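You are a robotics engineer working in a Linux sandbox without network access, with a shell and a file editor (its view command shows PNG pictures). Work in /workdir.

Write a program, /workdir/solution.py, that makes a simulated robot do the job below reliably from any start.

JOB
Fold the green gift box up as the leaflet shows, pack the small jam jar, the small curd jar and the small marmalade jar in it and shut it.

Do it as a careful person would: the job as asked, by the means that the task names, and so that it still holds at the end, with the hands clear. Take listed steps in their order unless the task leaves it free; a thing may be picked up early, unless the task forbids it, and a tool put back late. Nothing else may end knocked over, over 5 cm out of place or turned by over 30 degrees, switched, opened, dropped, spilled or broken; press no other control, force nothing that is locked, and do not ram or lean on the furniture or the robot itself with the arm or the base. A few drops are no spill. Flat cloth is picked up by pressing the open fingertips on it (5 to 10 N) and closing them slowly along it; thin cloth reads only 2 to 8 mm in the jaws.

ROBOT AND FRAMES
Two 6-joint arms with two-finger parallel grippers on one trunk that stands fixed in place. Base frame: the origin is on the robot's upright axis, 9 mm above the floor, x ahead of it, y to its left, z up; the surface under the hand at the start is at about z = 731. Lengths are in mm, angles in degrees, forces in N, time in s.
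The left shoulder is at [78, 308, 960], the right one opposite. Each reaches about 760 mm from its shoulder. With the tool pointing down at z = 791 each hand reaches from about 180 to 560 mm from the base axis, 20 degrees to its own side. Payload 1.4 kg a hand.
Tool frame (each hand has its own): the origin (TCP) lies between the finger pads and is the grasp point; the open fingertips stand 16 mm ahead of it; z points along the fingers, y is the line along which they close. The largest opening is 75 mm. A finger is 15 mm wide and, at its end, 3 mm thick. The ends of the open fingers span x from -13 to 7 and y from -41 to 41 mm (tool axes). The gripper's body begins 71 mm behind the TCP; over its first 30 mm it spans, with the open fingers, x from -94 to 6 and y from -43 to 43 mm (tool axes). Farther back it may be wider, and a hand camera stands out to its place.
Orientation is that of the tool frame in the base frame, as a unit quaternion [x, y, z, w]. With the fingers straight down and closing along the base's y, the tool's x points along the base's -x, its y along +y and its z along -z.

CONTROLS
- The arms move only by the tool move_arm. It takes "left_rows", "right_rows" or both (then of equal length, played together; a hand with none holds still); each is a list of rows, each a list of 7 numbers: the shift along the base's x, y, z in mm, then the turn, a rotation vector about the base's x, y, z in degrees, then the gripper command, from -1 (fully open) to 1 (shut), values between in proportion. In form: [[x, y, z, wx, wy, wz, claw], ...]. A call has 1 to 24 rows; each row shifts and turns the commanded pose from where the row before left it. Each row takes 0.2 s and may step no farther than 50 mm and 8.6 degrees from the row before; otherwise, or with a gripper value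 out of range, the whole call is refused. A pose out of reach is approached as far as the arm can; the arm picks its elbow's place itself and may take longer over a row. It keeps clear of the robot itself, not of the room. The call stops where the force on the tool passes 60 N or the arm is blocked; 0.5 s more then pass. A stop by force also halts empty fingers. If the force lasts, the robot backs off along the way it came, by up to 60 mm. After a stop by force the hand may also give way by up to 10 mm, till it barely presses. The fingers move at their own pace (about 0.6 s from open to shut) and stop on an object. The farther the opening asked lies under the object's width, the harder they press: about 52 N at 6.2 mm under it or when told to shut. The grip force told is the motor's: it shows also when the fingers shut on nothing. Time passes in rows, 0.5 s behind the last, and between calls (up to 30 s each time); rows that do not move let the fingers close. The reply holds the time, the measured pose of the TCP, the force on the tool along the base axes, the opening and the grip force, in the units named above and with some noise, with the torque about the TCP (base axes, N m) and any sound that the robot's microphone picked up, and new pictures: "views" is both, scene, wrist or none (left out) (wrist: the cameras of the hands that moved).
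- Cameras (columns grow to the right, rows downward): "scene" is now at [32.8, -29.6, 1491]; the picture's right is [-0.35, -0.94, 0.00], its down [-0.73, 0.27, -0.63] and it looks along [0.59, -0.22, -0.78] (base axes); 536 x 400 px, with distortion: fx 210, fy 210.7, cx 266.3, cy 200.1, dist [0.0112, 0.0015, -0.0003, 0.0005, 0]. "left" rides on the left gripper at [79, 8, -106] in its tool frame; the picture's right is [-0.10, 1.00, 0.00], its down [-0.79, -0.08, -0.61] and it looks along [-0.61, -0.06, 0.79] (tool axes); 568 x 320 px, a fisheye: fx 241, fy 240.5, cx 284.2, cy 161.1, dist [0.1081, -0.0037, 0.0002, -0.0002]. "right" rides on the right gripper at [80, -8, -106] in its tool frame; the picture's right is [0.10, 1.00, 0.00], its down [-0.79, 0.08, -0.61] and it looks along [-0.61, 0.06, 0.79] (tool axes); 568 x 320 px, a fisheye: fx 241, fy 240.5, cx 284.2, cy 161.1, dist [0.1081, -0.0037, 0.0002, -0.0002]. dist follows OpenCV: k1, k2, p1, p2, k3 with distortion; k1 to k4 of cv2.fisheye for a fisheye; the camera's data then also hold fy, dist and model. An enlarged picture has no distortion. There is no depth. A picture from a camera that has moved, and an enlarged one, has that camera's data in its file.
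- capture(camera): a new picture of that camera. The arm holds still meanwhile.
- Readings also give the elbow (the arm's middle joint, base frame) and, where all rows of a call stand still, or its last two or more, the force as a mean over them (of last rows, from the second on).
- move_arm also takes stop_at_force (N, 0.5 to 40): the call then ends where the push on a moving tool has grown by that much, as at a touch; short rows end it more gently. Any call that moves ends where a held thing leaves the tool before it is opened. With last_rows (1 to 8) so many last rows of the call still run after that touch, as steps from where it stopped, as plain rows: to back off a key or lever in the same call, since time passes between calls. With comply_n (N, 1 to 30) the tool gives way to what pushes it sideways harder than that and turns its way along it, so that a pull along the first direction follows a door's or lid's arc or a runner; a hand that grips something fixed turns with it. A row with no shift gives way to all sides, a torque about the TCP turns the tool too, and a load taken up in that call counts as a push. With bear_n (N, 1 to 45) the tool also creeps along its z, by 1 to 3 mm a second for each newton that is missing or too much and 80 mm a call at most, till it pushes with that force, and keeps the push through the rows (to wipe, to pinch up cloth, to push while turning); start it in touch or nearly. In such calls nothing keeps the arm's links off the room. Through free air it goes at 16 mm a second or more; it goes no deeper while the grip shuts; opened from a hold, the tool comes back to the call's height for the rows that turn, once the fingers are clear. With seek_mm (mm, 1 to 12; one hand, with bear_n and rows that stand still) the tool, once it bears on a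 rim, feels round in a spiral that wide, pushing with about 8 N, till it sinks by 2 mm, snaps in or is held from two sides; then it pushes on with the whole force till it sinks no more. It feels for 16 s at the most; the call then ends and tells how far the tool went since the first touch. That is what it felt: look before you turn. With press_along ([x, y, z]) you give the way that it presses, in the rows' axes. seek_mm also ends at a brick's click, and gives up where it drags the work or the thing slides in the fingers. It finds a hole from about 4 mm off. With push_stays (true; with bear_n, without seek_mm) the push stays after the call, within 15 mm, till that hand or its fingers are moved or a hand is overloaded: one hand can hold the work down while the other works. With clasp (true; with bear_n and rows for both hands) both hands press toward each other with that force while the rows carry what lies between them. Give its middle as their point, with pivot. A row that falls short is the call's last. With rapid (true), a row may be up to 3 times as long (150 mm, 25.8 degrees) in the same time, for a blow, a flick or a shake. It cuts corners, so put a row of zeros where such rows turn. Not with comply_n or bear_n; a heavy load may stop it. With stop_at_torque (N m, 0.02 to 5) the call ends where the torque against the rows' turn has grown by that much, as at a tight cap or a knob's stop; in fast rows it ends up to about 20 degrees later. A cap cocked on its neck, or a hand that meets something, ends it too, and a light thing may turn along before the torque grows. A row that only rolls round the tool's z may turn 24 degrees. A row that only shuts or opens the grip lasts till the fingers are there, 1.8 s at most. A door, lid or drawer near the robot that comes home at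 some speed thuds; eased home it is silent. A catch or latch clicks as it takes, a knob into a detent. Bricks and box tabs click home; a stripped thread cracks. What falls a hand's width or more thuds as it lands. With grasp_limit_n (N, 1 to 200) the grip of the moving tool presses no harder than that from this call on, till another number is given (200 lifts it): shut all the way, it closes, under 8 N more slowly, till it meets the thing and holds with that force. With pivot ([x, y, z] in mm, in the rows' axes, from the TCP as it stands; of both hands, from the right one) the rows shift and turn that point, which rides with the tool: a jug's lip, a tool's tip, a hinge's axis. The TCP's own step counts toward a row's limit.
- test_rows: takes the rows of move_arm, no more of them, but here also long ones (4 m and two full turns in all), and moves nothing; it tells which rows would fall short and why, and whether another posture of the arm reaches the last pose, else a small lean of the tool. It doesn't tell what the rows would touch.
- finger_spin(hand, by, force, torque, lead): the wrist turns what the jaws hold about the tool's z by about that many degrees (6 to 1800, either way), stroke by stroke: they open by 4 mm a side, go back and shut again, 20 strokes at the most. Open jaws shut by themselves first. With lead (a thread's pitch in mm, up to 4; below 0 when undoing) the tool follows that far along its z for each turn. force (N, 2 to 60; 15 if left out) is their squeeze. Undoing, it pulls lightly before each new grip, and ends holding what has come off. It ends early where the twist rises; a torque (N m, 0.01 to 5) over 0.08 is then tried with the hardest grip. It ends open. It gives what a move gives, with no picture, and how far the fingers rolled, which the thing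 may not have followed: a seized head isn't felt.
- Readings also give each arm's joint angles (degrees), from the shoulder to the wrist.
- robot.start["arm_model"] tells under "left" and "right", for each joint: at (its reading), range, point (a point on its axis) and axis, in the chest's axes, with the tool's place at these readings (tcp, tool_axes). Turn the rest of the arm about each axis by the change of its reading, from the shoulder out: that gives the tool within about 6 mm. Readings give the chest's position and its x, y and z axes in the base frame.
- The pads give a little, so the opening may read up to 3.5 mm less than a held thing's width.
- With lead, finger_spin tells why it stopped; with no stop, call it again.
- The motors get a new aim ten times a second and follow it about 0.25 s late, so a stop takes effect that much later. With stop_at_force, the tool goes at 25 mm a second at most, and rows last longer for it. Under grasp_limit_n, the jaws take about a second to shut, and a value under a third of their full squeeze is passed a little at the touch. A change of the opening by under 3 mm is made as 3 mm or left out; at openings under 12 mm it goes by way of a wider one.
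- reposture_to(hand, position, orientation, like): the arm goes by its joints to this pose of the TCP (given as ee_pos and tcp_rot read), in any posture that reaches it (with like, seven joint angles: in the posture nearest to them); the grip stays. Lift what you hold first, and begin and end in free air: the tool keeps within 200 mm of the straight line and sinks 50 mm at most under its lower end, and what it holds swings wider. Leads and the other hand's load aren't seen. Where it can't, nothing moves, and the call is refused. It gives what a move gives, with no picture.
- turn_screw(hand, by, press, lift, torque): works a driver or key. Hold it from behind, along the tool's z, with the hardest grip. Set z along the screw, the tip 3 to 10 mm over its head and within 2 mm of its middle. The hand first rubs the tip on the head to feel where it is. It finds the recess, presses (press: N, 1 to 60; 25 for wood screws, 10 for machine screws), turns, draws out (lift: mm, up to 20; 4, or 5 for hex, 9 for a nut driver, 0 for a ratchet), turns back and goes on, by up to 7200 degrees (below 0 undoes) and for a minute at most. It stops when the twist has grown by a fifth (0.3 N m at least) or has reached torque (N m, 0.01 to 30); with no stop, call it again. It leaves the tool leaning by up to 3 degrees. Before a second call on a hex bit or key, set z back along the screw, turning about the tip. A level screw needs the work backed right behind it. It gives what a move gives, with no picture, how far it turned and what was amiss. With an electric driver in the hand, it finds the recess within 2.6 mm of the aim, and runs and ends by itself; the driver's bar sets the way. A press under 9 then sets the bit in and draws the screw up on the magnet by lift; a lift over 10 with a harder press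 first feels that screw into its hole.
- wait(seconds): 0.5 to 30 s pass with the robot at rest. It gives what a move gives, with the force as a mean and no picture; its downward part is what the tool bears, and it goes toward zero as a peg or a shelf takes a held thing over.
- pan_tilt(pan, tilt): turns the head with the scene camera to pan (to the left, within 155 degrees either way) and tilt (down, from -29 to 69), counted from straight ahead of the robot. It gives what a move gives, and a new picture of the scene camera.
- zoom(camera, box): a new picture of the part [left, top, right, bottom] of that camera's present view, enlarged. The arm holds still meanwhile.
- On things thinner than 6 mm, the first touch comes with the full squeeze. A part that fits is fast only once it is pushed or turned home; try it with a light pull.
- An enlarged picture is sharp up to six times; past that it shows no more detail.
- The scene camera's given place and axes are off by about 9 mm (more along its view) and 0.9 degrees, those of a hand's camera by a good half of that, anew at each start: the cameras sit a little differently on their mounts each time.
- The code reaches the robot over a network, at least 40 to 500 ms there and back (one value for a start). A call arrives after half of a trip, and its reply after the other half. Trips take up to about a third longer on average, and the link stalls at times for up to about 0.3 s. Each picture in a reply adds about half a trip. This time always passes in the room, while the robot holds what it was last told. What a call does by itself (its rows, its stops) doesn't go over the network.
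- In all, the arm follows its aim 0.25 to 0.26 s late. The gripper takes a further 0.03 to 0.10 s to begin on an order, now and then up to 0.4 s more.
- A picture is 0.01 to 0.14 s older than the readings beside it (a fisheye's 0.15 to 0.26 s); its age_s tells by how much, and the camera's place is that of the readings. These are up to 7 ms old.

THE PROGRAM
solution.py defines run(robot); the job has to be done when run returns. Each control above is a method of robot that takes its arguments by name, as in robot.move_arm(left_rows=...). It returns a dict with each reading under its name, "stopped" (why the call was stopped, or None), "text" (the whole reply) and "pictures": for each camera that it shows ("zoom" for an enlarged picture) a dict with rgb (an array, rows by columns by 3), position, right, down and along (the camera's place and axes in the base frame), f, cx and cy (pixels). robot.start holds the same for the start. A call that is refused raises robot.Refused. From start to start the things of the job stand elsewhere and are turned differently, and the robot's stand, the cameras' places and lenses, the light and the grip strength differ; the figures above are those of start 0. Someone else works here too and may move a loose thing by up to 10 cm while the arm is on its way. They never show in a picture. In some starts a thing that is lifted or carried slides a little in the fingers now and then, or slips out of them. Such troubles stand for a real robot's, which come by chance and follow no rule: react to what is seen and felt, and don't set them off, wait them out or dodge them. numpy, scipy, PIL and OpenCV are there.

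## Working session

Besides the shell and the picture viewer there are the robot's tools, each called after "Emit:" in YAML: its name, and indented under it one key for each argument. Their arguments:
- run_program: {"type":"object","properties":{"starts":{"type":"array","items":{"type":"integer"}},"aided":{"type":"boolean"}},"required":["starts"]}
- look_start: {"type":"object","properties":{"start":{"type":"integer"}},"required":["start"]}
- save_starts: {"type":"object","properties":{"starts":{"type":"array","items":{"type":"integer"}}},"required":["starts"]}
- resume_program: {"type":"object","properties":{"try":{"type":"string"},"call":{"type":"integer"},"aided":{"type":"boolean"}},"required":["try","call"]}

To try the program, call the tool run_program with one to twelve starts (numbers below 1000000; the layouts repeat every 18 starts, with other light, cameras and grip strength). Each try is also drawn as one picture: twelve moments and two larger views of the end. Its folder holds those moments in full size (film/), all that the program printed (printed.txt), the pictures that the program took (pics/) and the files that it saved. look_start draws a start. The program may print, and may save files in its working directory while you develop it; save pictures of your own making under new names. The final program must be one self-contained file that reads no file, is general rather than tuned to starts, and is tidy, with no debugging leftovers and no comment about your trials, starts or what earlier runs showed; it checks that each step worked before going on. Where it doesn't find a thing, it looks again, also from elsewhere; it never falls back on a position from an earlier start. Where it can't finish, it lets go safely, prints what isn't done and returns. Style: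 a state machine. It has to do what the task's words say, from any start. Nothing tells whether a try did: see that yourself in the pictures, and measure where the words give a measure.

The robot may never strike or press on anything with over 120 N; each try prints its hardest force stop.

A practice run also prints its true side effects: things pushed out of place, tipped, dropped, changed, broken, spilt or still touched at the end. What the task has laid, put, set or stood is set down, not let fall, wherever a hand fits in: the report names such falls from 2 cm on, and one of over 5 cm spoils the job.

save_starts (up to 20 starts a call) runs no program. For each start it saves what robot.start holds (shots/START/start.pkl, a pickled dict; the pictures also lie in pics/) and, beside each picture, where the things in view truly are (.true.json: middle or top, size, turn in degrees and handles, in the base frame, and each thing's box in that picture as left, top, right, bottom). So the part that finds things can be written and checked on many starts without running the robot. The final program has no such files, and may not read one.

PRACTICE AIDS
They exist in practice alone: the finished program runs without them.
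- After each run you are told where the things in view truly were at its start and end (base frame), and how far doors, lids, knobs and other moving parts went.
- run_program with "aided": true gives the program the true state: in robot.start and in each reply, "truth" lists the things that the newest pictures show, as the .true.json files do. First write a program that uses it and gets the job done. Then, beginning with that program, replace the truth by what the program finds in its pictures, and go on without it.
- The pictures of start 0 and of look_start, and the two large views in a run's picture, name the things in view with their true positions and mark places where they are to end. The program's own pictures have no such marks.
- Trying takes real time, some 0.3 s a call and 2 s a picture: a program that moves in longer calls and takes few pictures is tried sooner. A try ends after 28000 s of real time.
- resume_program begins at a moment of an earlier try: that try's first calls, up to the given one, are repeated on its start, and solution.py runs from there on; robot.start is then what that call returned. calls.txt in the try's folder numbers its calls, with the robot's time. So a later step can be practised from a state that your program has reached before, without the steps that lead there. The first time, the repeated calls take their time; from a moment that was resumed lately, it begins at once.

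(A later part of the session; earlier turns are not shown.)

Emit:
run_program:
  starts: [123,124,125,126,127,128,129,130,131,132,133,134]

```text
start 123: the program ran to its end; ended at 1061 s after 484 calls; force stops 0; side effects: none; picture: runs/165_start123/film.png
truly, at the start (base frame, mm): green gift box middle [447.0, 20.0, 744.0], turned -137.0 degrees; small jam jar middle [277.0, 358.0, 763.0], turned 53.0 degrees; green gift box inside top [450.0, 17.0, 746.0], turned -137.0 degrees; small curd jar middle [466.0, 349.0, 763.0], turned 54.0 degrees; small marmalade jar middle [543.0, -266.0, 763.0], turned -79.0 degrees; green gift box left front ear middle [474.0, 156.0, 744.0], turned to -0.0 degrees (shut 90.0, open 0.0); green gift box front wall middle [391.0, 81.0, 744.0], turned to 0.0 degrees (shut 90.0, open 0.0); green gift box left outer wall middle [539.0, 105.0, 744.0], turned to -0.0 degrees (shut 90.0, open 0.0); green gift box left wall top middle [565.0, 129.0, 744.0], turned to -0.0 degrees (shut 90.0, open 0.0); green gift box left inner wall middle [590.0, 152.0, 744.0], turned to -0.0 degrees (shut 90.0, open 0.0); green gift box right front ear middle [309.0, 4.0, 744.0], turned to -0.0 degrees (shut 90.0, open 0.0); green gift box right inner wall middle [305.0, -112.0, 744.0], turned to -0.0 degrees (shut 90.0, open 0.0); green gift box right lid wing middle [482.0, -172.0, 744.0], turned to 0.0 degrees (shut 90.0, open 0.0); green gift box left back ear middle [585.0, 37.0, 744.0], turned to 0.0 degrees (shut 90.0, open 0.0); green gift box right back ear middle [420.0, -116.0, 744.0], turned to 0.0 degrees (shut 90.0, open 0.0); green gift box right wall top middle [330.0, -88.0, 744.0], turned to -0.0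 degrees (shut 90.0, open 0.0)
truly, at the end (base frame, mm): green gift box middle [384.0, -4.0, 744.0], turned -92.0 degrees; small jam jar middle [377.0, -7.0, 766.0], turned -55.0 degrees; green gift box inside top [388.0, -4.0, 746.0], turned -92.0 degrees; small curd jar middle [389.0, 44.0, 766.0], turned -57.0 degrees; small marmalade jar middle [384.0, -56.0, 766.0], turned 5.0 degrees; green gift box right wall top middle [381.0, -94.0, 807.0], turned to 93.5 degrees (shut 90.0, open 0.0); green gift box left wall top middle [387.0, 86.0, 807.0], turned to 93.4 degrees (shut 90.0, open 0.0); green gift box right front ear middle [352.0, -93.0, 774.0], turned to 89.4 degrees (shut 90.0, open 0.0); green gift box left front ear middle [358.0, 87.0, 774.0], turned to 89.4 degrees (shut 90.0, open 0.0); green gift box right outer wall middle [381.0, -98.0, 776.0], turned to 89.6 degrees (shut 90.0, open 0.0); green gift box right inner wall middle [381.0, -91.0, 776.0], turned to 85.9 degrees (shut 90.0, open 0.0); green gift box left outer wall middle [388.0, 89.0, 776.0], turned to 89.6 degrees (shut 90.0, open 0.0); green gift box right lid wing middle [383.0, -87.0, 782.0], turned to 89.0 degrees (shut 90.0, open 0.0); green gift box left inner wall middle [387.0, 82.0, 776.0], turned to 86.0 degrees (shut 90.0, open 0.0); green gift box left lid wing middle [389.0, 78.0, 782.0], turned to 89.0 degrees (shut 90.0, open 0.0)
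truly, parts that move: green gift box left front ear turns from 90 (shut) to 0 (open) degrees: -0 at the start, -76.8 to 172 on the way, 89.4 at the end; green gift box front wall turns from 90 (shut) to 0 (open) degrees: 0 at the start, 0 to 161 on the way, 89.2 at the end; green gift box left outer wall turns from 90 (shut) to 0 (open) degrees: -0 at the start, -0 to 90.4 on the way, 89.6 at the end; green gift box left wall top turns from 90 (shut) to 0 (open) degrees: -0 at the start, -0 to 97 on the way, 93.4 at the end; green gift box left inner wall turns from 90 (shut) to 0 (open) degrees: -0 at the start, -0 to 108.8 on the way, 86 at the end; green gift box right front ear turns from 90 (shut) to 0 (open) degrees: -0 at the start, -76.8 to 172 on the way, 89.4 at the end; green gift box right inner wall turns from 90 (shut) to 0 (open) degrees: -0 at the start, -0 to 109.5 on the way, 85.9 at the end; green gift box right lid wing turns from 90 (shut) to 0 (open) degrees: 0 at the start, 0 to 146.5 on the way, 89 at the end
The box is folded, packed and shut.

start 124: the program ran to its end; ended at 94 s after 89 calls; force stops 0; side effects: none; picture: runs/165_start124/film.png
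truly, at the start (base frame, mm): green gift box middle [303.0, -53.0, 736.0], turned -105.0 degrees; small jam jar middle [340.0, 307.0, 754.0], turned -43.0 degrees; green gift box inside top [307.0, -54.0, 737.0], turned -105.0 degrees; small curd jar middle [557.0, 137.0, 754.0], turned -152.0 degrees; small marmalade jar middle [489.0, -309.0, 754.0], turned 141.0 degrees; green gift box left inner wall middle [351.0, 134.0, 736.0], turned to -0.0 degrees (shut 90.0, open 0.0); green gift box left wall top middle [343.0, 102.0, 736.0], turned to -0.0 degrees (shut 90.0, open 0.0); green gift box left front ear middle [252.0, 76.0, 736.0], turned to -0.0 degrees (shut 90.0, open 0.0); green gift box left outer wall middle [334.0, 68.0, 736.0], turned to -0.0 degrees (shut 90.0, open 0.0); green gift box right outer wall middle [271.0, -174.0, 736.0], turned to -0.0 degrees (shut 90.0, open 0.0); green gift box right front ear middle [195.0, -142.0, 736.0], turned to -0.0 degrees (shut 90.0, open 0.0); green gift box front wall middle [223.0, -32.0, 736.0], turned to 0.0 degrees (shut 90.0, open 0.0); green gift box right wall top middle [262.0, -208.0, 736.0], turned to -0.0 degrees (shut 90.0, open 0.0); green gift box left back ear middle [410.0, 35.0, 736.0], turned to 0.0 degrees (shut 90.0, open 0.0); green gift box right back ear middle [353.0, -183.0, 736.0], turned to 0.0 degrees (shut 90.0, open 0.0); green gift box right inner wall middle [254.0, -241.0, 736.0], turned to -0.0 degrees (shut 90.0, open 0.0)
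truly, at the end (base frame, mm): green gift box middle [303.0, -53.0, 736.0], turned -105.0 degrees; small jam jar middle [340.0, 307.0, 754.0], turned -43.0 degrees; green gift box inside top [307.0, -54.0, 737.0], turned -105.0 degrees; small curd jar middle [557.0, 137.0, 754.0], turned -152.0 degrees; small marmalade jar middle [489.0, -309.0, 754.0], turned 141.0 degrees; green gift box right back ear middle [353.0, -183.0, 736.0], turned to 0.0 degrees (shut 90.0, open 0.0); green gift box right wall top middle [262.0, -208.0, 736.0], turned to -0.0 degrees (shut 90.0, open 0.0); green gift box right outer wall middle [271.0, -174.0, 736.0], turned to -0.0 degrees (shut 90.0, open 0.0); green gift box right inner wall middle [254.0, -241.0, 736.0], turned to -0.0 degrees (shut 90.0, open 0.0); green gift box left inner wall middle [351.0, 134.0, 736.0], turned to -0.0 degrees (shut 90.0, open 0.0); green gift box right lid wing middle [435.0, -196.0, 736.0], turned to 0.0 degrees (shut 90.0, open 0.0); green gift box left wall top middle [343.0, 102.0, 736.0], turned to -0.0 degrees (shut 90.0, open 0.0); green gift box left outer wall middle [334.0, 68.0, 736.0], turned to -0.0 degrees (shut 90.0, open 0.0); green gift box back wall middle [383.0, -74.0, 736.0], turned to -0.0 degrees (shut 90.0, open 0.0); green gift box right front ear middle [195.0, -142.0, 736.0], turned to -0.0 degrees (shut 90.0, open 0.0); green gift box left front ear middle [252.0, 76.0, 736.0], turned to -0.0 degrees (shut 90.0, open 0.0)
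truly, parts that move: green gift box left inner wall turns from 90 (shut) to 0 (open) degrees: -0 at the start, -0 to -0 on the way, -0 at the end; green gift box left wall top turns from 90 (shut) to 0 (open) degrees: -0 at the start, -0 to -0 on the way, -0 at the end; green gift box left front ear turns from 90 (shut) to 0 (open) degrees: -0 at the start, -0 to -0 on the way, -0 at the end; green gift box left outer wall turns from 90 (shut) to 0 (open) degrees: -0 at the start, -0 to -0 on the way, -0 at the end; green gift box right outer wall turns from 90 (shut) to 0 (open) degrees: -0 at the start, -0 to -0 on the way, -0 at the end; green gift box right front ear turns from 90 (shut) to 0 (open) degrees: -0 at the start, -0 to -0 on the way, -0 at the end; green gift box front wall turns from 90 (shut) to 0 (open) degrees: 0 at the start, 0 to 0 on the way, 0 at the end; green gift box right wall top turns from 90 (shut) to 0 (open) degrees: -0 at the start, -0 to -0 on the way, -0 at the end
Trying to stand the jars aside: a jar isn't in view.
Trying to stand the jars aside: a jar isn't in view.
Trying to stand the jars aside: a jar isn't in view.
Trying to stand the jars aside: a jar isn't in view.
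Not done: stand the jars aside; slide the blank within reach; lift the blank's edges off the table; raise the front wall; raise the back wall; turn the box to the front; fold the ears in; raise the side walls; roll the left side wall in; roll the right side wall in; pack the jars; fold the lid's wings; fold the tuck flap; lower the lid with its wings inside; set the box square again; tuck the flap in; press the lid home; see that the lid stays shut.

start 125: the program ran to its end; ended at 1135 s after 541 calls; force stops 0; side effects: none; picture: runs/165_start125/film.png
truly, at the start (base frame, mm): green gift box middle [503.0, -33.0, 739.0], turned 95.0 degrees; small jam jar middle [506.0, 272.0, 757.0], turned 116.0 degrees; green gift box inside top [499.0, -33.0, 740.0], turned 95.0 degrees; small curd jar middle [635.0, 263.0, 757.0], turned 106.0 degrees; small marmalade jar middle [413.0, -288.0, 757.0], turned 0.0 degrees; green gift box left lid wing middle [348.0, -151.0, 739.0], turned to 0.0 degrees (shut 90.0, open 0.0); green gift box lid middle [340.0, -46.0, 739.0], turned to -0.0 degrees (shut 90.0, open 0.0); green gift box tuck flap middle [262.0, -52.0, 739.0], turned to -0.0 degrees (shut 90.0, open 0.0); green gift box left back ear middle [431.0, -151.0, 739.0], turned to 0.0 degrees (shut 90.0, open 0.0); green gift box back wall middle [421.0, -39.0, 739.0], turned to -0.0 degrees (shut 90.0, open 0.0); green gift box right lid wing middle [331.0, 59.0, 739.0], turned to 0.0 degrees (shut 90.0, open 0.0); green gift box left outer wall middle [513.0, -157.0, 739.0], turned to -0.0 degrees (shut 90.0, open 0.0); green gift box left wall top middle [516.0, -192.0, 739.0], turned to -0.0 degrees (shut 90.0, open 0.0);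 green gift box right back ear middle [413.0, 73.0, 739.0], turned to 0.0 degrees (shut 90.0, open 0.0); green gift box left inner wall middle [519.0, -226.0, 739.0], turned to -0.0 degrees (shut 90.0, open 0.0); green gift box right outer wall middle [493.0, 92.0, 739.0], turned to -0.0 degrees (shut 90.0, open 0.0)
truly, at the end (base frame, mm): green gift box middle [423.0, -3.0, 739.0], turned -88.0 degrees; small jam jar middle [421.0, 51.0, 760.0], turned 34.0 degrees; green gift box inside top [427.0, -2.0, 740.0], turned -88.0 degrees; small curd jar middle [413.0, 2.0, 760.0], turned 23.0 degrees; green gift box left wall top middle [420.0, 88.0, 802.0], turned to 93.8 degrees (shut 90.0, open 0.0); green gift box right wall top middle [426.0, -93.0, 802.0], turned to 94.0 degrees (shut 90.0, open 0.0); green gift box left front ear middle [391.0, 87.0, 769.0], turned to 89.4 degrees (shut 90.0, open 0.0); green gift box right front ear middle [397.0, -94.0, 769.0], turned to 89.4 degrees (shut 90.0, open 0.0); green gift box left outer wall middle [420.0, 91.0, 771.0], turned to 89.6 degrees (shut 90.0, open 0.0); green gift box right outer wall middle [426.0, -96.0, 771.0], turned to 89.6 degrees (shut 90.0, open 0.0); green gift box left inner wall middle [420.0, 84.0, 771.0], turned to 85.6 degrees (shut 90.0, open 0.0); green gift box left lid wing middle [422.0, 80.0, 777.0], turned to 89.0 degrees (shut 90.0, open 0.0); green gift box right inner wall middle [426.0, -89.0, 771.0], turned to 85.3 degrees (shut 90.0, open 0.0); green gift box right lid wing middle [427.0, -85.0, 777.0], turned to 89.0 degrees (shut 90.0, open 0.0)
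truly, parts that move: green gift box left lid wing turns from 90 (shut) to 0 (open) degrees: 0 at the start, -1.5 to 143.1 on the way, 89 at the end; green gift box lid turns from 90 (shut) to 0 (open) degrees: -0 at the start, -57.8 to 91.5 on the way, 91.5 at the end; green gift box tuck flap turns from 90 (shut) to 0 (open) degrees: -0 at the start, -0 to 128.1 on the way, 88.1 at the end; green gift box left back ear turns from 90 (shut) to 0 (open) degrees: 0 at the start, -36.7 to 156.6 on the way, 89.5 at the end; green gift box back wall turns from 90 (shut) to 0 (open) degrees: -0 at the start, -0 to 149.7 on the way, 91.2 at the end; green gift box right lid wing turns from 90 (shut) to 0 (open) degrees: 0 at the start, 0 to 150.3 on the way, 89 at the end; green gift box left outer wall turns from 90 (shut) to 0 (open) degrees: -0 at the start, -0 to 90.4 on the way, 89.6 at the end; green gift box left wall top turns from 90 (shut) to 0 (open) degrees: -0 at the start, -0 to 93.9 on the way, 93.8 at the end
The box is folded, packed and shut.

start 126: the program ran to its end; ended at 1058 s after 552 calls; force stops 0; side effects: none; picture: runs/165_start126/film.png
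truly, at the start (base frame, mm): green gift box middle [461.0, -157.0, 733.0], turned -66.0 degrees; small jam jar middle [639.0, 136.0, 751.0], turned -176.0 degrees; green gift box inside top [465.0, -155.0, 734.0], turned -66.0 degrees; small curd jar middle [380.0, 135.0, 751.0], turned -108.0 degrees; small marmalade jar middle [583.0, -428.0, 751.0], turned -117.0 degrees; green gift box left inner wall middle [382.0, 21.0, 733.0], turned to -0.0 degrees (shut 90.0, open 0.0); green gift box left wall top middle [396.0, -10.0, 733.0], turned to -0.0 degrees (shut 90.0, open 0.0); green gift box front wall middle [385.0, -190.0, 733.0], turned to 0.0 degrees (shut 90.0, open 0.0); green gift box left outer wall middle [410.0, -42.0, 733.0], turned to -0.0 degrees (shut 90.0, open 0.0); green gift box left front ear middle [341.0, -87.0, 733.0], turned to -0.0 degrees (shut 90.0, open 0.0); green gift box right front ear middle [432.0, -293.0, 733.0], turned to -0.0 degrees (shut 90.0, open 0.0); green gift box left back ear middle [490.0, -21.0, 733.0], turned to 0.0 degrees (shut 90.0, open 0.0); green gift box right outer wall middle [512.0, -271.0, 733.0], turned to -0.0 degrees (shut 90.0, open 0.0); green gift box right wall top middle [526.0, -303.0, 733.0], turned to -0.0 degrees (shut 90.0, open 0.0); green gift box back wall middle [537.0, -123.0, 733.0], turned to -0.0 degrees (shut 90.0, open 0.0); green gift box left lid wing middle [568.0, 6.0, 733.0], turned to 0.0 degrees (shut 90.0, open 0.0)
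truly, at the end (base frame, mm): green gift box middle [390.0, -7.0, 733.0], turned -87.0 degrees; small jam jar middle [379.0, -3.0, 754.0], turned 110.0 degrees; green gift box inside top [394.0, -7.0, 734.0], turned -87.0 degrees; small curd jar middle [392.0, 43.0, 754.0], turned -167.0 degrees; green gift box right wall top middle [394.0, -98.0, 795.0], turned to 93.4 degrees (shut 90.0, open 0.0); green gift box right front ear middle [365.0, -99.0, 763.0], turned to 89.4 degrees (shut 90.0, open 0.0); green gift box left wall top middle [386.0, 83.0, 795.0], turned to 94.1 degrees (shut 90.0, open 0.0); green gift box right outer wall middle [394.0, -101.0, 764.0], turned to 89.6 degrees (shut 90.0, open 0.0); green gift box right inner wall middle [394.0, -94.0, 765.0], turned to 85.9 degrees (shut 90.0, open 0.0); green gift box left front ear middle [357.0, 81.0, 763.0], turned to 89.4 degrees (shut 90.0, open 0.0); green gift box right lid wing middle [395.0, -90.0, 770.0], turned to 89.0 degrees (shut 90.0, open 0.0); green gift box left outer wall middle [386.0, 86.0, 764.0], turned to 89.6 degrees (shut 90.0, open 0.0); green gift box left inner wall middle [386.0, 79.0, 764.0], turned to 85.3 degrees (shut 90.0, open 0.0); green gift box left lid wing middle [388.0, 75.0, 770.0], turned to 89.0 degrees (shut 90.0, open 0.0)
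truly, parts that move: green gift box left inner wall turns from 90 (shut) to 0 (open) degrees: -0 at the start, -0 to 113.4 on the way, 85.3 at the end; green gift box left wall top turns from 90 (shut) to 0 (open) degrees: -0 at the start, -0 to 94.2 on the way, 94.1 at the end; green gift box front wall turns from 90 (shut) to 0 (open) degrees: 0 at the start, 0 to 159.9 on the way, 89.2 at the end; green gift box left outer wall turns from 90 (shut) to 0 (open) degrees: -0 at the start, -0.1 to 90.6 on the way, 89.6 at the end; green gift box left front ear turns from 90 (shut) to 0 (open) degrees: -0 at the start, -71.2 to 171.9 on the way, 89.4 at the end; green gift box right front ear turns from 90 (shut) to 0 (open) degrees: -0 at the start, -71.2 to 172 on the way, 89.4 at the end; green gift box left back ear turns from 90 (shut) to 0 (open) degrees: 0 at the start, -61.3 to 158.5 on the way, 89.5 at the end; green gift box right outer wall turns from 90 (shut) to 0 (open) degrees: -0 at the start, -0.5 to 90.4 on the way, 89.6 at the end
The box is folded, packed and shut.

start 127: the program ran to its end; ended at 1137 s after 519 calls; force stops 0; side effects: none; picture: runs/165_start127/film.png
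truly, at the start (base frame, mm): green gift box middle [438.0, -99.0, 743.0], turned -97.0 degrees; small jam jar middle [556.0, 197.0, 762.0], turned -104.0 degrees; green gift box inside top [442.0, -100.0, 745.0], turned -97.0 degrees; small curd jar middle [630.0, 51.0, 762.0], turned 174.0 degrees; small marmalade jar middle [368.0, -463.0, 762.0], turned -37.0 degrees; green gift box left front ear middle [371.0, 22.0, 743.0], turned to -0.0 degrees (shut 90.0, open 0.0); green gift box left inner wall middle [462.0, 93.0, 743.0], turned to -0.0 degrees (shut 90.0, open 0.0); green gift box right front ear middle [344.0, -201.0, 743.0], turned to -0.0 degrees (shut 90.0, open 0.0); green gift box left wall top middle [458.0, 59.0, 743.0], turned to -0.0 degrees (shut 90.0, open 0.0); green gift box left outer wall middle [453.0, 25.0, 743.0], turned to -0.0 degrees (shut 90.0, open 0.0); green gift box front wall middle [356.0, -89.0, 743.0], turned to 0.0 degrees (shut 90.0, open 0.0); green gift box right outer wall middle [423.0, -223.0, 743.0], turned to -0.0 degrees (shut 90.0, open 0.0); green gift box right wall top middle [419.0, -258.0, 743.0], turned to -0.0 degrees (shut 90.0, open 0.0); green gift box right inner wall middle [415.0, -292.0, 743.0], turned to -0.0 degrees (shut 90.0, open 0.0); green gift box left back ear middle [533.0, 3.0, 743.0], turned to 0.0 degrees (shut 90.0, open 0.0); green gift box right back ear middle [506.0, -221.0, 743.0], turned to 0.0 degrees (shut 90.0, open 0.0)
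truly, at the end (base frame, mm): green gift box middle [402.0, 2.0, 743.0], turned -91.0 degrees; small jam jar middle [394.0, 3.0, 765.0], turned 177.0 degrees; green gift box inside top [406.0, 2.0, 745.0], turned -91.0 degrees; small curd jar middle [406.0, 52.0, 765.0], turned 110.0 degrees; green gift box right wall top middle [400.0, -88.0, 806.0], turned to 93.6 degrees (shut 90.0, open 0.0); green gift box left wall top middle [404.0, 92.0, 806.0], turned to 92.6 degrees (shut 90.0, open 0.0); green gift box right front ear middle [371.0, -88.0, 774.0], turned to 89.4 degrees (shut 90.0, open 0.0); green gift box left front ear middle [374.0, 92.0, 774.0], turned to 89.4 degrees (shut 90.0, open 0.0); green gift box right outer wall middle [400.0, -92.0, 775.0], turned to 89.6 degrees (shut 90.0, open 0.0); green gift box left outer wall middle [404.0, 95.0, 775.0], turned to 89.6 degrees (shut 90.0, open 0.0); green gift box right inner wall middle [400.0, -85.0, 775.0], turned to 85.8 degrees (shut 90.0, open 0.0); green gift box right lid wing middle [402.0, -81.0, 781.0], turned to 89.0 degrees (shut 90.0, open 0.0); green gift box left inner wall middle [404.0, 88.0, 776.0], turned to 86.8 degrees (shut 90.0, open 0.0); green gift box left lid wing middle [405.0, 84.0, 781.0], turned to 89.0 degrees (shut 90.0, open 0.0)
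truly, parts that move: green gift box left front ear turns from 90 (shut) to 0 (open) degrees: -0 at the start, -55.8 to 171.9 on the way, 89.4 at the end; green gift box left inner wall turns from 90 (shut) to 0 (open) degrees: -0 at the start, -0 to 111.3 on the way, 86.8 at the end; green gift box right front ear turns from 90 (shut) to 0 (open) degrees: -0 at the start, -55.8 to 172 on the way, 89.4 at the end; green gift box left wall top turns from 90 (shut) to 0 (open) degrees: -0 at the start, -0 to 92.8 on the way, 92.6 at the end; green gift box left outer wall turns from 90 (shut) to 0 (open) degrees: -0 at the start, -0.1 to 90.4 on the way, 89.6 at the end; green gift box front wall turns from 90 (shut) to 0 (open) degrees: 0 at the start, 0 to 155.5 on the way, 89.2 at the end; green gift box right outer wall turns from 90 (shut) to 0 (open) degrees: -0 at the start, -0.2 to 90.4 on the way, 89.6 at the end; green gift box right wall top turns from 90 (shut) to 0 (open) degrees: -0 at the start, -0.1 to 98.2 on the way, 93.6 at the end
The box is folded, packed and shut.

start 128: the program ran to its end; ended at 1129 s after 598 calls; force stops 0; side effects: none; picture: runs/165_start128/film.png
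truly, at the start (base frame, mm): green gift box middle [446.0, -197.0, 733.0], turned -129.0 degrees; small jam jar middle [556.0, 102.0, 752.0], turned -146.0 degrees; green gift box inside top [449.0, -200.0, 735.0], turned -129.0 degrees; small curd jar middle [480.0, 118.0, 752.0], turned 80.0 degrees; small marmalade jar middle [563.0, -426.0, 752.0], turned -140.0 degrees; green gift box right front ear middle [312.0, -233.0, 733.0], turned to -0.0 degrees (shut 90.0, open 0.0); green gift box front wall middle [382.0, -145.0, 733.0], turned to 0.0 degrees (shut 90.0, open 0.0); green gift box right outer wall middle [368.0, -294.0, 733.0], turned to -0.0 degrees (shut 90.0, open 0.0); green gift box right wall top middle [346.0, -321.0, 733.0], turned to -0.0 degrees (shut 90.0, open 0.0); green gift box right inner wall middle [324.0, -348.0, 733.0], turned to -0.0 degrees (shut 90.0, open 0.0); green gift box left front ear middle [454.0, -58.0, 733.0], turned to -0.0 degrees (shut 90.0, open 0.0); green gift box right back ear middle [439.0, -336.0, 733.0], turned to 0.0 degrees (shut 90.0, open 0.0); green gift box back wall middle [511.0, -249.0, 733.0], turned to -0.0 degrees (shut 90.0, open 0.0); green gift box left outer wall middle [525.0, -100.0, 733.0], turned to -0.0 degrees (shut 90.0, open 0.0); green gift box left wall top middle [547.0, -73.0, 733.0], turned to -0.0 degrees (shut 90.0, open 0.0); green gift box right lid wing middle [508.0, -382.0, 733.0], turned to 0.0 degrees (shut 90.0, open 0.0)
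truly, at the end (base frame, mm): green gift box middle [401.0, -5.0, 733.0], turned -89.0 degrees; small jam jar middle [401.0, 44.0, 755.0], turned 148.0 degrees; green gift box inside top [405.0, -5.0, 735.0], turned -89.0 degrees; small curd jar middle [391.0, -3.0, 755.0], turned 14.0 degrees; small marmalade jar middle [405.0, -53.0, 755.0], turned -35.0 degrees; green gift box right wall top middle [402.0, -95.0, 796.0], turned to 93.8 degrees (shut 90.0, open 0.0); green gift box left wall top middle [399.0, 85.0, 796.0], turned to 94.3 degrees (shut 90.0, open 0.0); green gift box right front ear middle [373.0, -96.0, 764.0], turned to 89.4 degrees (shut 90.0, open 0.0); green gift box right outer wall middle [402.0, -99.0, 765.0], turned to 89.6 degrees (shut 90.0, open 0.0); green gift box left front ear middle [370.0, 84.0, 764.0], turned to 89.4 degrees (shut 90.0, open 0.0); green gift box right inner wall middle [402.0, -91.0, 765.0], turned to 85.5 degrees (shut 90.0, open 0.0); green gift box left outer wall middle [399.0, 88.0, 765.0], turned to 89.6 degrees (shut 90.0, open 0.0); green gift box right lid wing middle [404.0, -87.0, 771.0], turned to 89.0 degrees (shut 90.0, open 0.0); green gift box left inner wall middle [399.0, 81.0, 765.0], turned to 85.0 degrees (shut 90.0, open 0.0); green gift box left lid wing middle [400.0, 77.0, 771.0], turned to 89.0 degrees (shut 90.0, open 0.0)
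truly, parts that move: green gift box right front ear turns from 90 (shut) to 0 (open) degrees: -0 at the start, -78.1 to 172 on the way, 89.4 at the end; green gift box front wall turns from 90 (shut) to 0 (open) degrees: 0 at the start, 0 to 161.3 on the way, 89.2 at the end; green gift box right outer wall turns from 90 (shut) to 0 (open) degrees: -0 at the start, -0 to 90.4 on the way, 89.6 at the end; green gift box right wall top turns from 90 (shut) to 0 (open) degrees: -0 at the start, -0 to 96.6 on the way, 93.8 at the end; green gift box right inner wall turns from 90 (shut) to 0 (open) degrees: -0 at the start, -0 to 102.4 on the way, 85.5 at the end; green gift box left front ear turns from 90 (shut) to 0 (open) degrees: -0 at the start, -78.1 to 171.9 on the way, 89.4 at the end; green gift box right back ear turns from 90 (shut) to 0 (open) degrees: 0 at the start, -77.1 to 172 on the way, 89.5 at the end; green gift box back wall turns from 90 (shut) to 0 (open) degrees: -0 at the start, -0 to 161.1 on the way, 91.2 at the end
The box is folded, packed and shut.

start 129: the program ran to its end; ended at 1100 s after 512 calls; force stops 0; side effects: none; picture: runs/165_start129/film.png
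truly, at the start (base frame, mm): green gift box middle [482.0, 21.0, 738.0], turned -122.0 degrees; small jam jar middle [439.0, 210.0, 757.0], turned -19.0 degrees; green gift box inside top [485.0, 19.0, 740.0], turned -122.0 degrees; small curd jar middle [487.0, 298.0, 757.0], turned 15.0 degrees; small marmalade jar middle [463.0, -326.0, 757.0], turned -56.0 degrees; green gift box right inner wall middle [379.0, -144.0, 738.0], turned to -0.0 degrees (shut 90.0, open 0.0); green gift box right wall top middle [397.0, -115.0, 738.0], turned to -0.0 degrees (shut 90.0, open 0.0); green gift box right front ear middle [353.0, -31.0, 738.0], turned to -0.0 degrees (shut 90.0, open 0.0); green gift box right outer wall middle [416.0, -85.0, 738.0], turned to -0.0 degrees (shut 90.0, open 0.0); green gift box right back ear middle [492.0, -118.0, 738.0], turned to 0.0 degrees (shut 90.0, open 0.0); green gift box front wall middle [412.0, 65.0, 738.0], turned to 0.0 degrees (shut 90.0, open 0.0); green gift box right lid wing middle [566.0, -155.0, 738.0], turned to 0.0 degrees (shut 90.0, open 0.0); green gift box back wall middle [552.0, -23.0, 738.0], turned to -0.0 degrees (shut 90.0, open 0.0); green gift box lid middle [621.0, -66.0, 738.0], turned to -0.0 degrees (shut 90.0, open 0.0); green gift box left front ear middle [472.0, 160.0, 738.0], turned to -0.0 degrees (shut 90.0, open 0.0); green gift box left outer wall middle [548.0, 127.0, 738.0], turned to -0.0 degrees (shut 90.0, open 0.0)
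truly, at the end (base frame, mm): green gift box middle [410.0, 4.0, 738.0], turned -91.0 degrees; small jam jar middle [414.0, 52.0, 760.0], turned -97.0 degrees; green gift box inside top [414.0, 3.0, 740.0], turned -91.0 degrees; small curd jar middle [403.0, 5.0, 760.0], turned -76.0 degrees; green gift box left wall top middle [412.0, 94.0, 801.0], turned to 91.9 degrees (shut 90.0, open 0.0); green gift box left front ear middle [382.0, 94.0, 768.0], turned to 89.4 degrees (shut 90.0, open 0.0); green gift box right wall top middle [408.0, -87.0, 801.0], turned to 92.9 degrees (shut 90.0, open 0.0); green gift box left outer wall middle [412.0, 97.0, 770.0], turned to 89.6 degrees (shut 90.0, open 0.0); green gift box right front ear middle [379.0, -86.0, 768.0], turned to 89.4 degrees (shut 90.0, open 0.0); green gift box left inner wall middle [412.0, 90.0, 770.0], turned to 87.5 degrees (shut 90.0, open 0.0); green gift box left lid wing middle [413.0, 86.0, 776.0], turned to 89.0 degrees (shut 90.0, open 0.0); green gift box right outer wall middle [408.0, -90.0, 770.0], turned to 89.6 degrees (shut 90.0, open 0.0)
truly, parts that move: green gift box right inner wall turns from 90 (shut) to 0 (open) degrees: -0 at the start, -0 to 108.6 on the way, 86.4 at the end; green gift box right wall top turns from 90 (shut) to 0 (open) degrees: -0 at the start, -0 to 97.3 on the way, 92.9 at the end; green gift box right front ear turns from 90 (shut) to 0 (open) degrees: -0 at the start, -57.8 to 171.7 on the way, 89.4 at the end; green gift box right outer wall turns from 90 (shut) to 0 (open) degrees: -0 at the start, -0.2 to 90.4 on the way, 89.6 at the end; green gift box right back ear turns from 90 (shut) to 0 (open) degrees: 0 at the start, -76.3 to 171.9 on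 the way, 89.5 at the end; green gift box front wall turns from 90 (shut) to 0 (open) degrees: 0 at the start, 0 to 156.1 on the way, 89.2 at the end; green gift box right lid wing turns from 90 (shut) to 0 (open) degrees: 0 at the start, 0 to 145.9 on the way, 89 at the end; green gift box back wall turns from 90 (shut) to 0 (open) degrees: -0 at the start, -0 to 161.1 on the way, 91.2 at the end
The box is folded, packed and shut.

start 130: the program ran to its end; ended at 1105 s after 545 calls; force stops 0; side effects: none; picture: runs/165_start130/film.png
truly, at the start (base frame, mm): green gift box middle [460.0, -85.0, 741.0], turned -89.0 degrees; small jam jar middle [441.0, 240.0, 760.0], turned -112.0 degrees; green gift box inside top [464.0, -85.0, 743.0], turned -89.0 degrees; small curd jar middle [686.0, 20.0, 760.0], turned 138.0 degrees; small marmalade jar middle [667.0, -355.0, 760.0], turned 85.0 degrees; green gift box left front ear middle [376.0, 25.0, 741.0], turned to -0.0 degrees (shut 90.0, open 0.0); green gift box left inner wall middle [455.0, 108.0, 741.0], turned to -0.0 degrees (shut 90.0, open 0.0); green gift box left wall top middle [456.0, 74.0, 741.0], turned to -0.0 degrees (shut 90.0, open 0.0); green gift box left outer wall middle [457.0, 40.0, 741.0], turned to 0.0 degrees (shut 90.0, open 0.0); green gift box right front ear middle [382.0, -200.0, 741.0], turned to 0.0 degrees (shut 90.0, open 0.0); green gift box front wall middle [378.0, -87.0, 741.0], turned to 0.0 degrees (shut 90.0, open 0.0); green gift box right outer wall middle [464.0, -210.0, 741.0], turned to 0.0 degrees (shut 90.0, open 0.0); green gift box right wall top middle [465.0, -245.0, 741.0], turned to -0.0 degrees (shut 90.0, open 0.0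); green gift box left back ear middle [539.0, 29.0, 741.0], turned to 0.0 degrees (shut 90.0, open 0.0); green gift box right inner wall middle [465.0, -279.0, 741.0], turned to -0.0 degrees (shut 90.0, open 0.0); green gift box right back ear middle [545.0, -196.0, 741.0], turned to 0.0 degrees (shut 90.0, open 0.0)
truly, at the end (base frame, mm): green gift box middle [398.0, 8.0, 741.0], turned -90.0 degrees; small jam jar middle [402.0, 61.0, 763.0], turned 169.0 degrees; green gift box inside top [402.0, 8.0, 743.0], turned -90.0 degrees; small curd jar middle [387.0, 7.0, 763.0], turned 72.0 degrees; green gift box left wall top middle [399.0, 99.0, 804.0], turned to 93.6 degrees (shut 90.0, open 0.0); green gift box right wall top middle [398.0, -82.0, 804.0], turned to 93.0 degrees (shut 90.0, open 0.0); green gift box left front ear middle [369.0, 99.0, 772.0], turned to 89.4 degrees (shut 90.0, open 0.0); green gift box right front ear middle [368.0, -82.0, 772.0], turned to 89.4 degrees (shut 90.0, open 0.0); green gift box left outer wall middle [399.0, 102.0, 773.0], turned to 89.6 degrees (shut 90.0, open 0.0); green gift box right outer wall middle [398.0, -85.0, 773.0], turned to 89.6 degrees (shut 90.0, open 0.0); green gift box left inner wall middle [399.0, 95.0, 773.0], turned to 85.7 degrees (shut 90.0, open 0.0); green gift box left lid wing middle [400.0, 91.0, 779.0], turned to 89.0 degrees (shut 90.0, open 0.0); green gift box right inner wall middle [398.0, -78.0, 773.0], turned to 86.4 degrees (shut 90.0, open 0.0); green gift box right lid wing middle [399.0, -74.0, 779.0], turned to 89.0 degrees (shut 90.0, open 0.0)
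truly, parts that move: green gift box left front ear turns from 90 (shut) to 0 (open) degrees: -0 at the start, -75.7 to 172 on the way, 89.4 at the end; green gift box left inner wall turns from 90 (shut) to 0 (open) degrees: -0 at the start, -0 to 107.6 on the way, 85.7 at the end; green gift box left wall top turns from 90 (shut) to 0 (open) degrees: -0 at the start, -0 to 93.7 on the way, 93.6 at the end; green gift box left outer wall turns from 90 (shut) to 0 (open) degrees: 0 at the start, 0 to 90.5 on the way, 89.6 at the end; green gift box right front ear turns from 90 (shut) to 0 (open) degrees: 0 at the start, -75.7 to 172 on the way, 89.4 at the end; green gift box front wall turns from 90 (shut) to 0 (open) degrees: 0 at the start, 0 to 160.8 on the way, 89.2 at the end; green gift box right outer wall turns from 90 (shut) to 0 (open) degrees: 0 at the start, -0.1 to 90.4 on the way, 89.6 at the end; green gift box right wall top turns from 90 (shut) to 0 (open) degrees: -0 at the start, -0 to 96.3 on the way, 93 at the end
The box is folded, packed and shut.

start 131: the program ran to its end; ended at 1207 s after 619 calls; force stops 0; side effects: none; picture: runs/165_start131/film.png
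truly, at the start (base frame, mm): green gift box middle [425.0, 128.0, 737.0], turned 39.0 degrees; small jam jar middle [357.0, 434.0, 755.0], turned 6.0 degrees; green gift box inside top [422.0, 131.0, 738.0], turned 39.0 degrees; small curd jar middle [539.0, 411.0, 755.0], turned 66.0 degrees; small marmalade jar middle [448.0, -106.0, 755.0], turned -112.0 degrees; green gift box left inner wall middle [274.0, 7.0, 737.0], turned to -0.0 degrees (shut 90.0, open 0.0); green gift box left wall top middle [300.0, 28.0, 737.0], turned to -0.0 degrees (shut 90.0, open 0.0); green gift box left outer wall middle [327.0, 50.0, 737.0], turned to -0.0 degrees (shut 90.0, open 0.0); green gift box left front ear middle [388.0, -6.0, 737.0], turned to -0.0 degrees (shut 90.0, open 0.0); green gift box tuck flap middle [273.0, 317.0, 737.0], turned to -0.0 degrees (shut 90.0, open 0.0); green gift box lid middle [321.0, 256.0, 737.0], turned to -0.0 degrees (shut 90.0, open 0.0); green gift box left back ear middle [286.0, 121.0, 737.0], turned to 0.0 degrees (shut 90.0, open 0.0); green gift box left lid wing middle [240.0, 190.0, 737.0], turned to 0.0 degrees (shut 90.0, open 0.0); green gift box right lid wing middle [403.0, 322.0, 737.0], turned to 0.0 degrees (shut 90.0, open 0.0); green gift box back wall middle [372.0, 193.0, 737.0], turned to -0.0 degrees (shut 90.0, open 0.0); green gift box front wall middle [477.0, 64.0, 737.0], turned to 0.0 degrees (shut 90.0, open 0.0)
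truly, at the end (base frame, mm): green gift box middle [404.0, -25.0, 737.0], turned -96.0 degrees; small jam jar middle [414.0, 29.0, 758.0], turned -102.0 degrees; green gift box inside top [408.0, -25.0, 738.0], turned -96.0 degrees; small curd jar middle [395.0, -15.0, 758.0], turned -42.0 degrees; small marmalade jar middle [399.0, -73.0, 758.0], turned -55.0 degrees; green gift box right wall top middle [395.0, -114.0, 800.0], turned to 93.3 degrees (shut 90.0, open 0.0); green gift box right front ear middle [366.0, -111.0, 767.0], turned to 89.4 degrees (shut 90.0, open 0.0); green gift box right outer wall middle [394.0, -118.0, 769.0], turned to 89.6 degrees (shut 90.0, open 0.0); green gift box right inner wall middle [395.0, -111.0, 769.0], turned to 86.0 degrees (shut 90.0, open 0.0); green gift box right lid wing middle [397.0, -107.0, 774.0], turned to 89.0 degrees (shut 90.0, open 0.0); green gift box left wall top middle [413.0, 65.0, 800.0], turned to 94.0 degrees (shut 90.0, open 0.0)
truly, parts that move: green gift box left inner wall turns from 90 (shut) to 0 (open) degrees: -0 at the start, -0 to 113.9 on the way, 85.3 at the end; green gift box left wall top turns from 90 (shut) to 0 (open) degrees: -0 at the start, -0 to 94 on the way, 94 at the end; green gift box left outer wall turns from 90 (shut) to 0 (open) degrees: -0 at the start, -0 to 90.4 on the way, 89.6 at the end; green gift box left front ear turns from 90 (shut) to 0 (open) degrees: -0 at the start, -77.9 to 171.9 on the way, 89.5 at the end; green gift box tuck flap turns from 90 (shut) to 0 (open) degrees: -0 at the start, -0 to 128.2 on the way, 88.1 at the end; green gift box lid turns from 90 (shut) to 0 (open) degrees: -0 at the start, -59.5 to 91.5 on the way, 91.5 at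 the end; green gift box left back ear turns from 90 (shut) to 0 (open) degrees: 0 at the start, -42.6 to 157.5 on the way, 89.5 at the end; green gift box left lid wing turns from 90 (shut) to 0 (open) degrees: 0 at the start, -1.5 to 143.1 on the way, 89 at the end
Trying to pack the jars: the left hand holds no jar.
The box is folded, packed and shut.

start 132: the program ran to its end; ended at 1346 s after 593 calls; force stops 0; side effects: none; picture: runs/165_start132/film.png
truly, at the start (base frame, mm): green gift box middle [460.0, -132.0, 741.0], turned -88.0 degrees; small jam jar middle [658.0, 65.0, 760.0], turned -49.0 degrees; green gift box inside top [464.0, -132.0, 743.0], turned -88.0 degrees; small curd jar middle [429.0, 149.0, 760.0], turned -6.0 degrees; small marmalade jar middle [346.0, -348.0, 760.0], turned -61.0 degrees; green gift box right front ear middle [382.0, -248.0, 741.0], turned to -0.0 degrees (shut 90.0, open 0.0); green gift box left front ear middle [374.0, -23.0, 741.0], turned to -0.0 degrees (shut 90.0, open 0.0); green gift box front wall middle [377.0, -136.0, 741.0], turned to 0.0 degrees (shut 90.0, open 0.0); green gift box left inner wall middle [452.0, 61.0, 741.0], turned to -0.0 degrees (shut 90.0, open 0.0); green gift box left wall top middle [453.0, 27.0, 741.0], turned to -0.0 degrees (shut 90.0, open 0.0); green gift box right outer wall middle [464.0, -257.0, 741.0], turned to -0.0 degrees (shut 90.0, open 0.0); green gift box left outer wall middle [455.0, -8.0, 741.0], turned to -0.0 degrees (shut 90.0, open 0.0); green gift box right wall top middle [466.0, -292.0, 741.0], turned to -0.0 degrees (shut 90.0, open 0.0); green gift box right inner wall middle [467.0, -326.0, 741.0], turned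 to -0.0 degrees (shut 90.0, open 0.0); green gift box right back ear middle [545.0, -242.0, 741.0], turned to 0.0 degrees (shut 90.0, open 0.0); green gift box left back ear middle [537.0, -17.0, 741.0], turned to 0.0 degrees (shut 90.0, open 0.0)
truly, at the end (base frame, mm): green gift box middle [431.0, -1.0, 741.0], turned -89.0 degrees; small jam jar middle [433.0, 54.0, 763.0], turned -116.0 degrees; green gift box inside top [435.0, 0.0, 743.0], turned -89.0 degrees; small curd jar middle [426.0, 1.0, 763.0], turned -80.0 degrees; green gift box left wall top middle [429.0, 90.0, 804.0], turned to 94.1 degrees (shut 90.0, open 0.0); green gift box right wall top middle [433.0, -91.0, 804.0], turned to 93.8 degrees (shut 90.0, open 0.0); green gift box right front ear middle [403.0, -91.0, 772.0], turned to 89.4 degrees (shut 90.0, open 0.0); green gift box left front ear middle [400.0, 89.0, 772.0], turned to 89.4 degrees (shut 90.0, open 0.0); green gift box left outer wall middle [429.0, 93.0, 773.0], turned to 89.6 degrees (shut 90.0, open 0.0); green gift box right outer wall middle [433.0, -94.0, 773.0], turned to 89.6 degrees (shut 90.0, open 0.0); green gift box left inner wall middle [430.0, 86.0, 773.0], turned to 85.2 degrees (shut 90.0, open 0.0); green gift box right inner wall middle [432.0, -87.0, 773.0], turned to 85.5 degrees (shut 90.0, open 0.0)
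truly, parts that move: green gift box right front ear turns from 90 (shut) to 0 (open) degrees: -0 at the start, -75.4 to 172 on the way, 89.4 at the end; green gift box left front ear turns from 90 (shut) to 0 (open) degrees: -0 at the start, -75.4 to 172 on the way, 89.4 at the end; green gift box front wall turns from 90 (shut) to 0 (open) degrees: 0 at the start, 0 to 160.6 on the way, 89.2 at the end; green gift box left inner wall turns from 90 (shut) to 0 (open) degrees: -0 at the start, -0 to 105.4 on the way, 85.2 at the end; green gift box left wall top turns from 90 (shut) to 0 (open) degrees: -0 at the start, -0 to 94.3 on the way, 94.1 at the end; green gift box right outer wall turns from 90 (shut) to 0 (open) degrees: -0 at the start, -0 to 90.4 on the way, 89.6 at the end; green gift box left outer wall turns from 90 (shut) to 0 (open) degrees: -0 at the start, -0 to 90.4 on the way, 89.6 at the end; green gift box right wall top turns from 90 (shut) to 0 (open) degrees: -0 at the start, -0 to 97.5 on the way, 93.8 at the end
The box is folded, packed and shut.

start 133: the program ran to its end; ended at 1151 s after 554 calls; force stops 0; side effects: none; picture: runs/165_start133/film.png
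truly, at the start (base frame, mm): green gift box middle [508.0, 75.0, 745.0], turned 138.0 degrees; small jam jar middle [387.0, 382.0, 764.0], turned -139.0 degrees; green gift box inside top [505.0, 72.0, 747.0], turned 138.0 degrees; small curd jar middle [610.0, 376.0, 764.0], turned -162.0 degrees; small marmalade jar middle [662.0, -124.0, 764.0], turned -164.0 degrees; green gift box right inner wall middle [363.0, 204.0, 745.0], turned to -0.0 degrees (shut 90.0, open 0.0); green gift box right wall top middle [388.0, 182.0, 745.0], turned to -0.0 degrees (shut 90.0, open 0.0); green gift box right outer wall middle [414.0, 158.0, 745.0], turned to -0.0 degrees (shut 90.0, open 0.0); green gift box right back ear middle [369.0, 89.0, 745.0], turned to 0.0 degrees (shut 90.0, open 0.0); green gift box right front ear middle [478.0, 211.0, 745.0], turned to -0.0 degrees (shut 90.0, open 0.0); green gift box right lid wing middle [320.0, 22.0, 745.0], turned to 0.0 degrees (shut 90.0, open 0.0); green gift box tuck flap middle [347.0, -106.0, 745.0], turned to -0.0 degrees (shut 90.0, open 0.0); green gift box back wall middle [452.0, 13.0, 745.0], turned to -0.0 degrees (shut 90.0, open 0.0); green gift box front wall middle [563.0, 137.0, 745.0], turned to 0.0 degrees (shut 90.0, open 0.0); green gift box left lid wing middle [477.0, -117.0, 745.0], turned to 0.0 degrees (shut 90.0, open 0.0); green gift box lid middle [398.0, -48.0, 745.0], turned to -0.0 degrees (shut 90.0, open 0.0)
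truly, at the end (base frame, mm): green gift box middle [430.0, -8.0, 745.0], turned -85.0 degrees; small jam jar middle [430.0, 49.0, 767.0], turned 121.0 degrees; green gift box inside top [434.0, -8.0, 747.0], turned -85.0 degrees; small curd jar middle [419.0, -4.0, 767.0], turned 103.0 degrees; small marmalade jar middle [435.0, -52.0, 767.0], turned -89.0 degrees; green gift box right wall top middle [438.0, -98.0, 808.0], turned to 93.8 degrees (shut 90.0, open 0.0); green gift box right front ear middle [409.0, -101.0, 776.0], turned to 89.4 degrees (shut 90.0, open 0.0); green gift box left wall top middle [422.0, 82.0, 808.0], turned to 93.6 degrees (shut 90.0, open 0.0); green gift box right outer wall middle [438.0, -101.0, 777.0], turned to 89.6 degrees (shut 90.0, open 0.0)
truly, parts that move: green gift box right inner wall turns from 90 (shut) to 0 (open) degrees: -0 at the start, -0.3 to 110.9 on the way, 85.5 at the end; green gift box right wall top turns from 90 (shut) to 0 (open) degrees: -0 at the start, -0.4 to 99.2 on the way, 93.8 at the end; green gift box right outer wall turns from 90 (shut) to 0 (open) degrees: -0 at the start, -0.5 to 90.4 on the way, 89.6 at the end; green gift box right back ear turns from 90 (shut) to 0 (open) degrees: 0 at the start, -76 to 172 on the way, 89.5 at the end; green gift box right front ear turns from 90 (shut) to 0 (open) degrees: -0 at the start, -77.1 to 172 on the way, 89.4 at the end; green gift box right lid wing turns from 90 (shut) to 0 (open) degrees: 0 at the start, 0 to 149.5 on the way, 89 at the end; green gift box tuck flap turns from 90 (shut) to 0 (open) degrees: -0 at the start, -0 to 131.6 on the way, 88.1 at the end; green gift box back wall turns from 90 (shut) to 0 (open) degrees: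 -0 at the start, -0.1 to 160.8 on the way, 91.2 at the end
Trying to slide the blank within reach: a finger has lost its corner.
Trying to slide the blank within reach: a finger has lost its corner.
The box is folded, packed and shut.

start 134: the program ran to its end; ended at 940 s after 489 calls; force stops 0; side effects: none; picture: runs/165_start134/film.png
truly, at the start (base frame, mm): green gift box middle [406.0, -49.0, 736.0], turned -120.0 degrees; small jam jar middle [627.0, 232.0, 754.0], turned -98.0 degrees; green gift box inside top [409.0, -51.0, 737.0], turned -120.0 degrees; small curd jar middle [550.0, 155.0, 754.0], turned 148.0 degrees; small marmalade jar middle [455.0, -306.0, 754.0], turned -94.0 degrees; green gift box right outer wall middle [344.0, -157.0, 736.0], turned to -0.0 degrees (shut 90.0, open 0.0); green gift box right wall top middle [327.0, -187.0, 736.0], turned to -0.0 degrees (shut 90.0, open 0.0); green gift box right front ear middle [279.0, -106.0, 736.0], turned to -0.0 degrees (shut 90.0, open 0.0); green gift box right inner wall middle [310.0, -217.0, 736.0], turned to -0.0 degrees (shut 90.0, open 0.0); green gift box right back ear middle [421.0, -187.0, 736.0], turned to 0.0 degrees (shut 90.0, open 0.0); green gift box front wall middle [334.0, -8.0, 736.0], turned to 0.0 degrees (shut 90.0, open 0.0); green gift box back wall middle [478.0, -90.0, 736.0], turned to -0.0 degrees (shut 90.0, open 0.0); green gift box right lid wing middle [497.0, -221.0, 736.0], turned to 0.0 degrees (shut 90.0, open 0.0); green gift box lid middle [549.0, -130.0, 736.0], turned to -0.0 degrees (shut 90.0, open 0.0); green gift box left front ear middle [391.0, 90.0, 736.0], turned to -0.0 degrees (shut 90.0, open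 0.0); green gift box left outer wall middle [468.0, 60.0, 736.0], turned to -0.0 degrees (shut 90.0, open 0.0)
truly, at the end (base frame, mm): green gift box middle [408.0, 1.0, 736.0], turned -89.0 degrees; small jam jar middle [404.0, -4.0, 757.0], turned -180.0 degrees; green gift box inside top [412.0, 1.0, 737.0], turned -89.0 degrees; small curd jar middle [413.0, 53.0, 757.0], turned 76.0 degrees; small marmalade jar middle [454.0, -399.0, 754.0], turned -98.0 degrees; green gift box right lid wing middle [491.0, -103.0, 839.0], turned to 0.0 degrees (shut 90.0, open 0.0); green gift box right wall top middle [409.0, -89.0, 798.0], turned to 93.8 degrees (shut 90.0, open 0.0); green gift box right outer wall middle [410.0, -92.0, 767.0], turned to 89.6 degrees (shut 90.0, open 0.0); green gift box right inner wall middle [409.0, -85.0, 768.0], turned to 85.5 degrees (shut 90.0, open 0.0); green gift box tuck flap middle [530.0, 3.0, 905.0], turned to 13.2 degrees (shut 90.0, open 0.0); green gift box lid middle [490.0, 2.0, 839.0], turned to -35.1 degrees (shut 90.0, open 0.0); green gift box back wall middle [460.0, 2.0, 767.0], turned to 89.3 degrees (shut 90.0, open 0.0); green gift box front wall middle [357.0, 1.0, 767.0], turned to 89.4 degrees (shut 90.0, open 0.0); green gift box left wall top middle [407.0, 91.0, 799.0], turned to 93.0 degrees (shut 90.0, open 0.0); green gift box left lid wing middle [489.0, 107.0, 839.0], turned to -1.2 degrees (shut 90.0, open 0.0)
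truly, parts that move: green gift box right outer wall turns from 90 (shut) to 0 (open) degrees: -0 at the start, -0.2 to 90.4 on the way, 89.6 at the end; green gift box right wall top turns from 90 (shut) to 0 (open) degrees: -0 at the start, -0 to 99 on the way, 93.8 at the end; green gift box right front ear turns from 90 (shut) to 0 (open) degrees: -0 at the start, -58.6 to 172 on the way, 89.4 at the end; green gift box right inner wall turns from 90 (shut) to 0 (open) degrees: -0 at the start, -0 to 109.2 on the way, 85.5 at the end; green gift box right back ear turns from 90 (shut) to 0 (open) degrees: 0 at the start, -36.2 to 166.5 on the way, 89.4 at the end; green gift box front wall turns from 90 (shut) to 0 (open) degrees: 0 at the start, 0 to 156.2 on the way, 89.4 at the end; green gift box back wall turns from 90 (shut) to 0 (open) degrees: -0 at the start, -0 to 150 on the way, 89.3 at the end; green gift box right lid wing turns from 90 (shut) to 0 (open) degrees: 0 at the start, 0 to 0 on the way, 0 at the end
Trying to pack the jars: the jar has gone.
Trying to pack the jars: the jar has met something on its way down.
Trying to pack the jars: the jar has met something on its way down.
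Trying to pack the jars: the jar has met something on its way down.
Not done: pack the jars; fold the lid's wings; fold the tuck flap; lower the lid with its wings inside; set the box square again; tuck the flap in; press the lid home; see that the lid stays shut.
```

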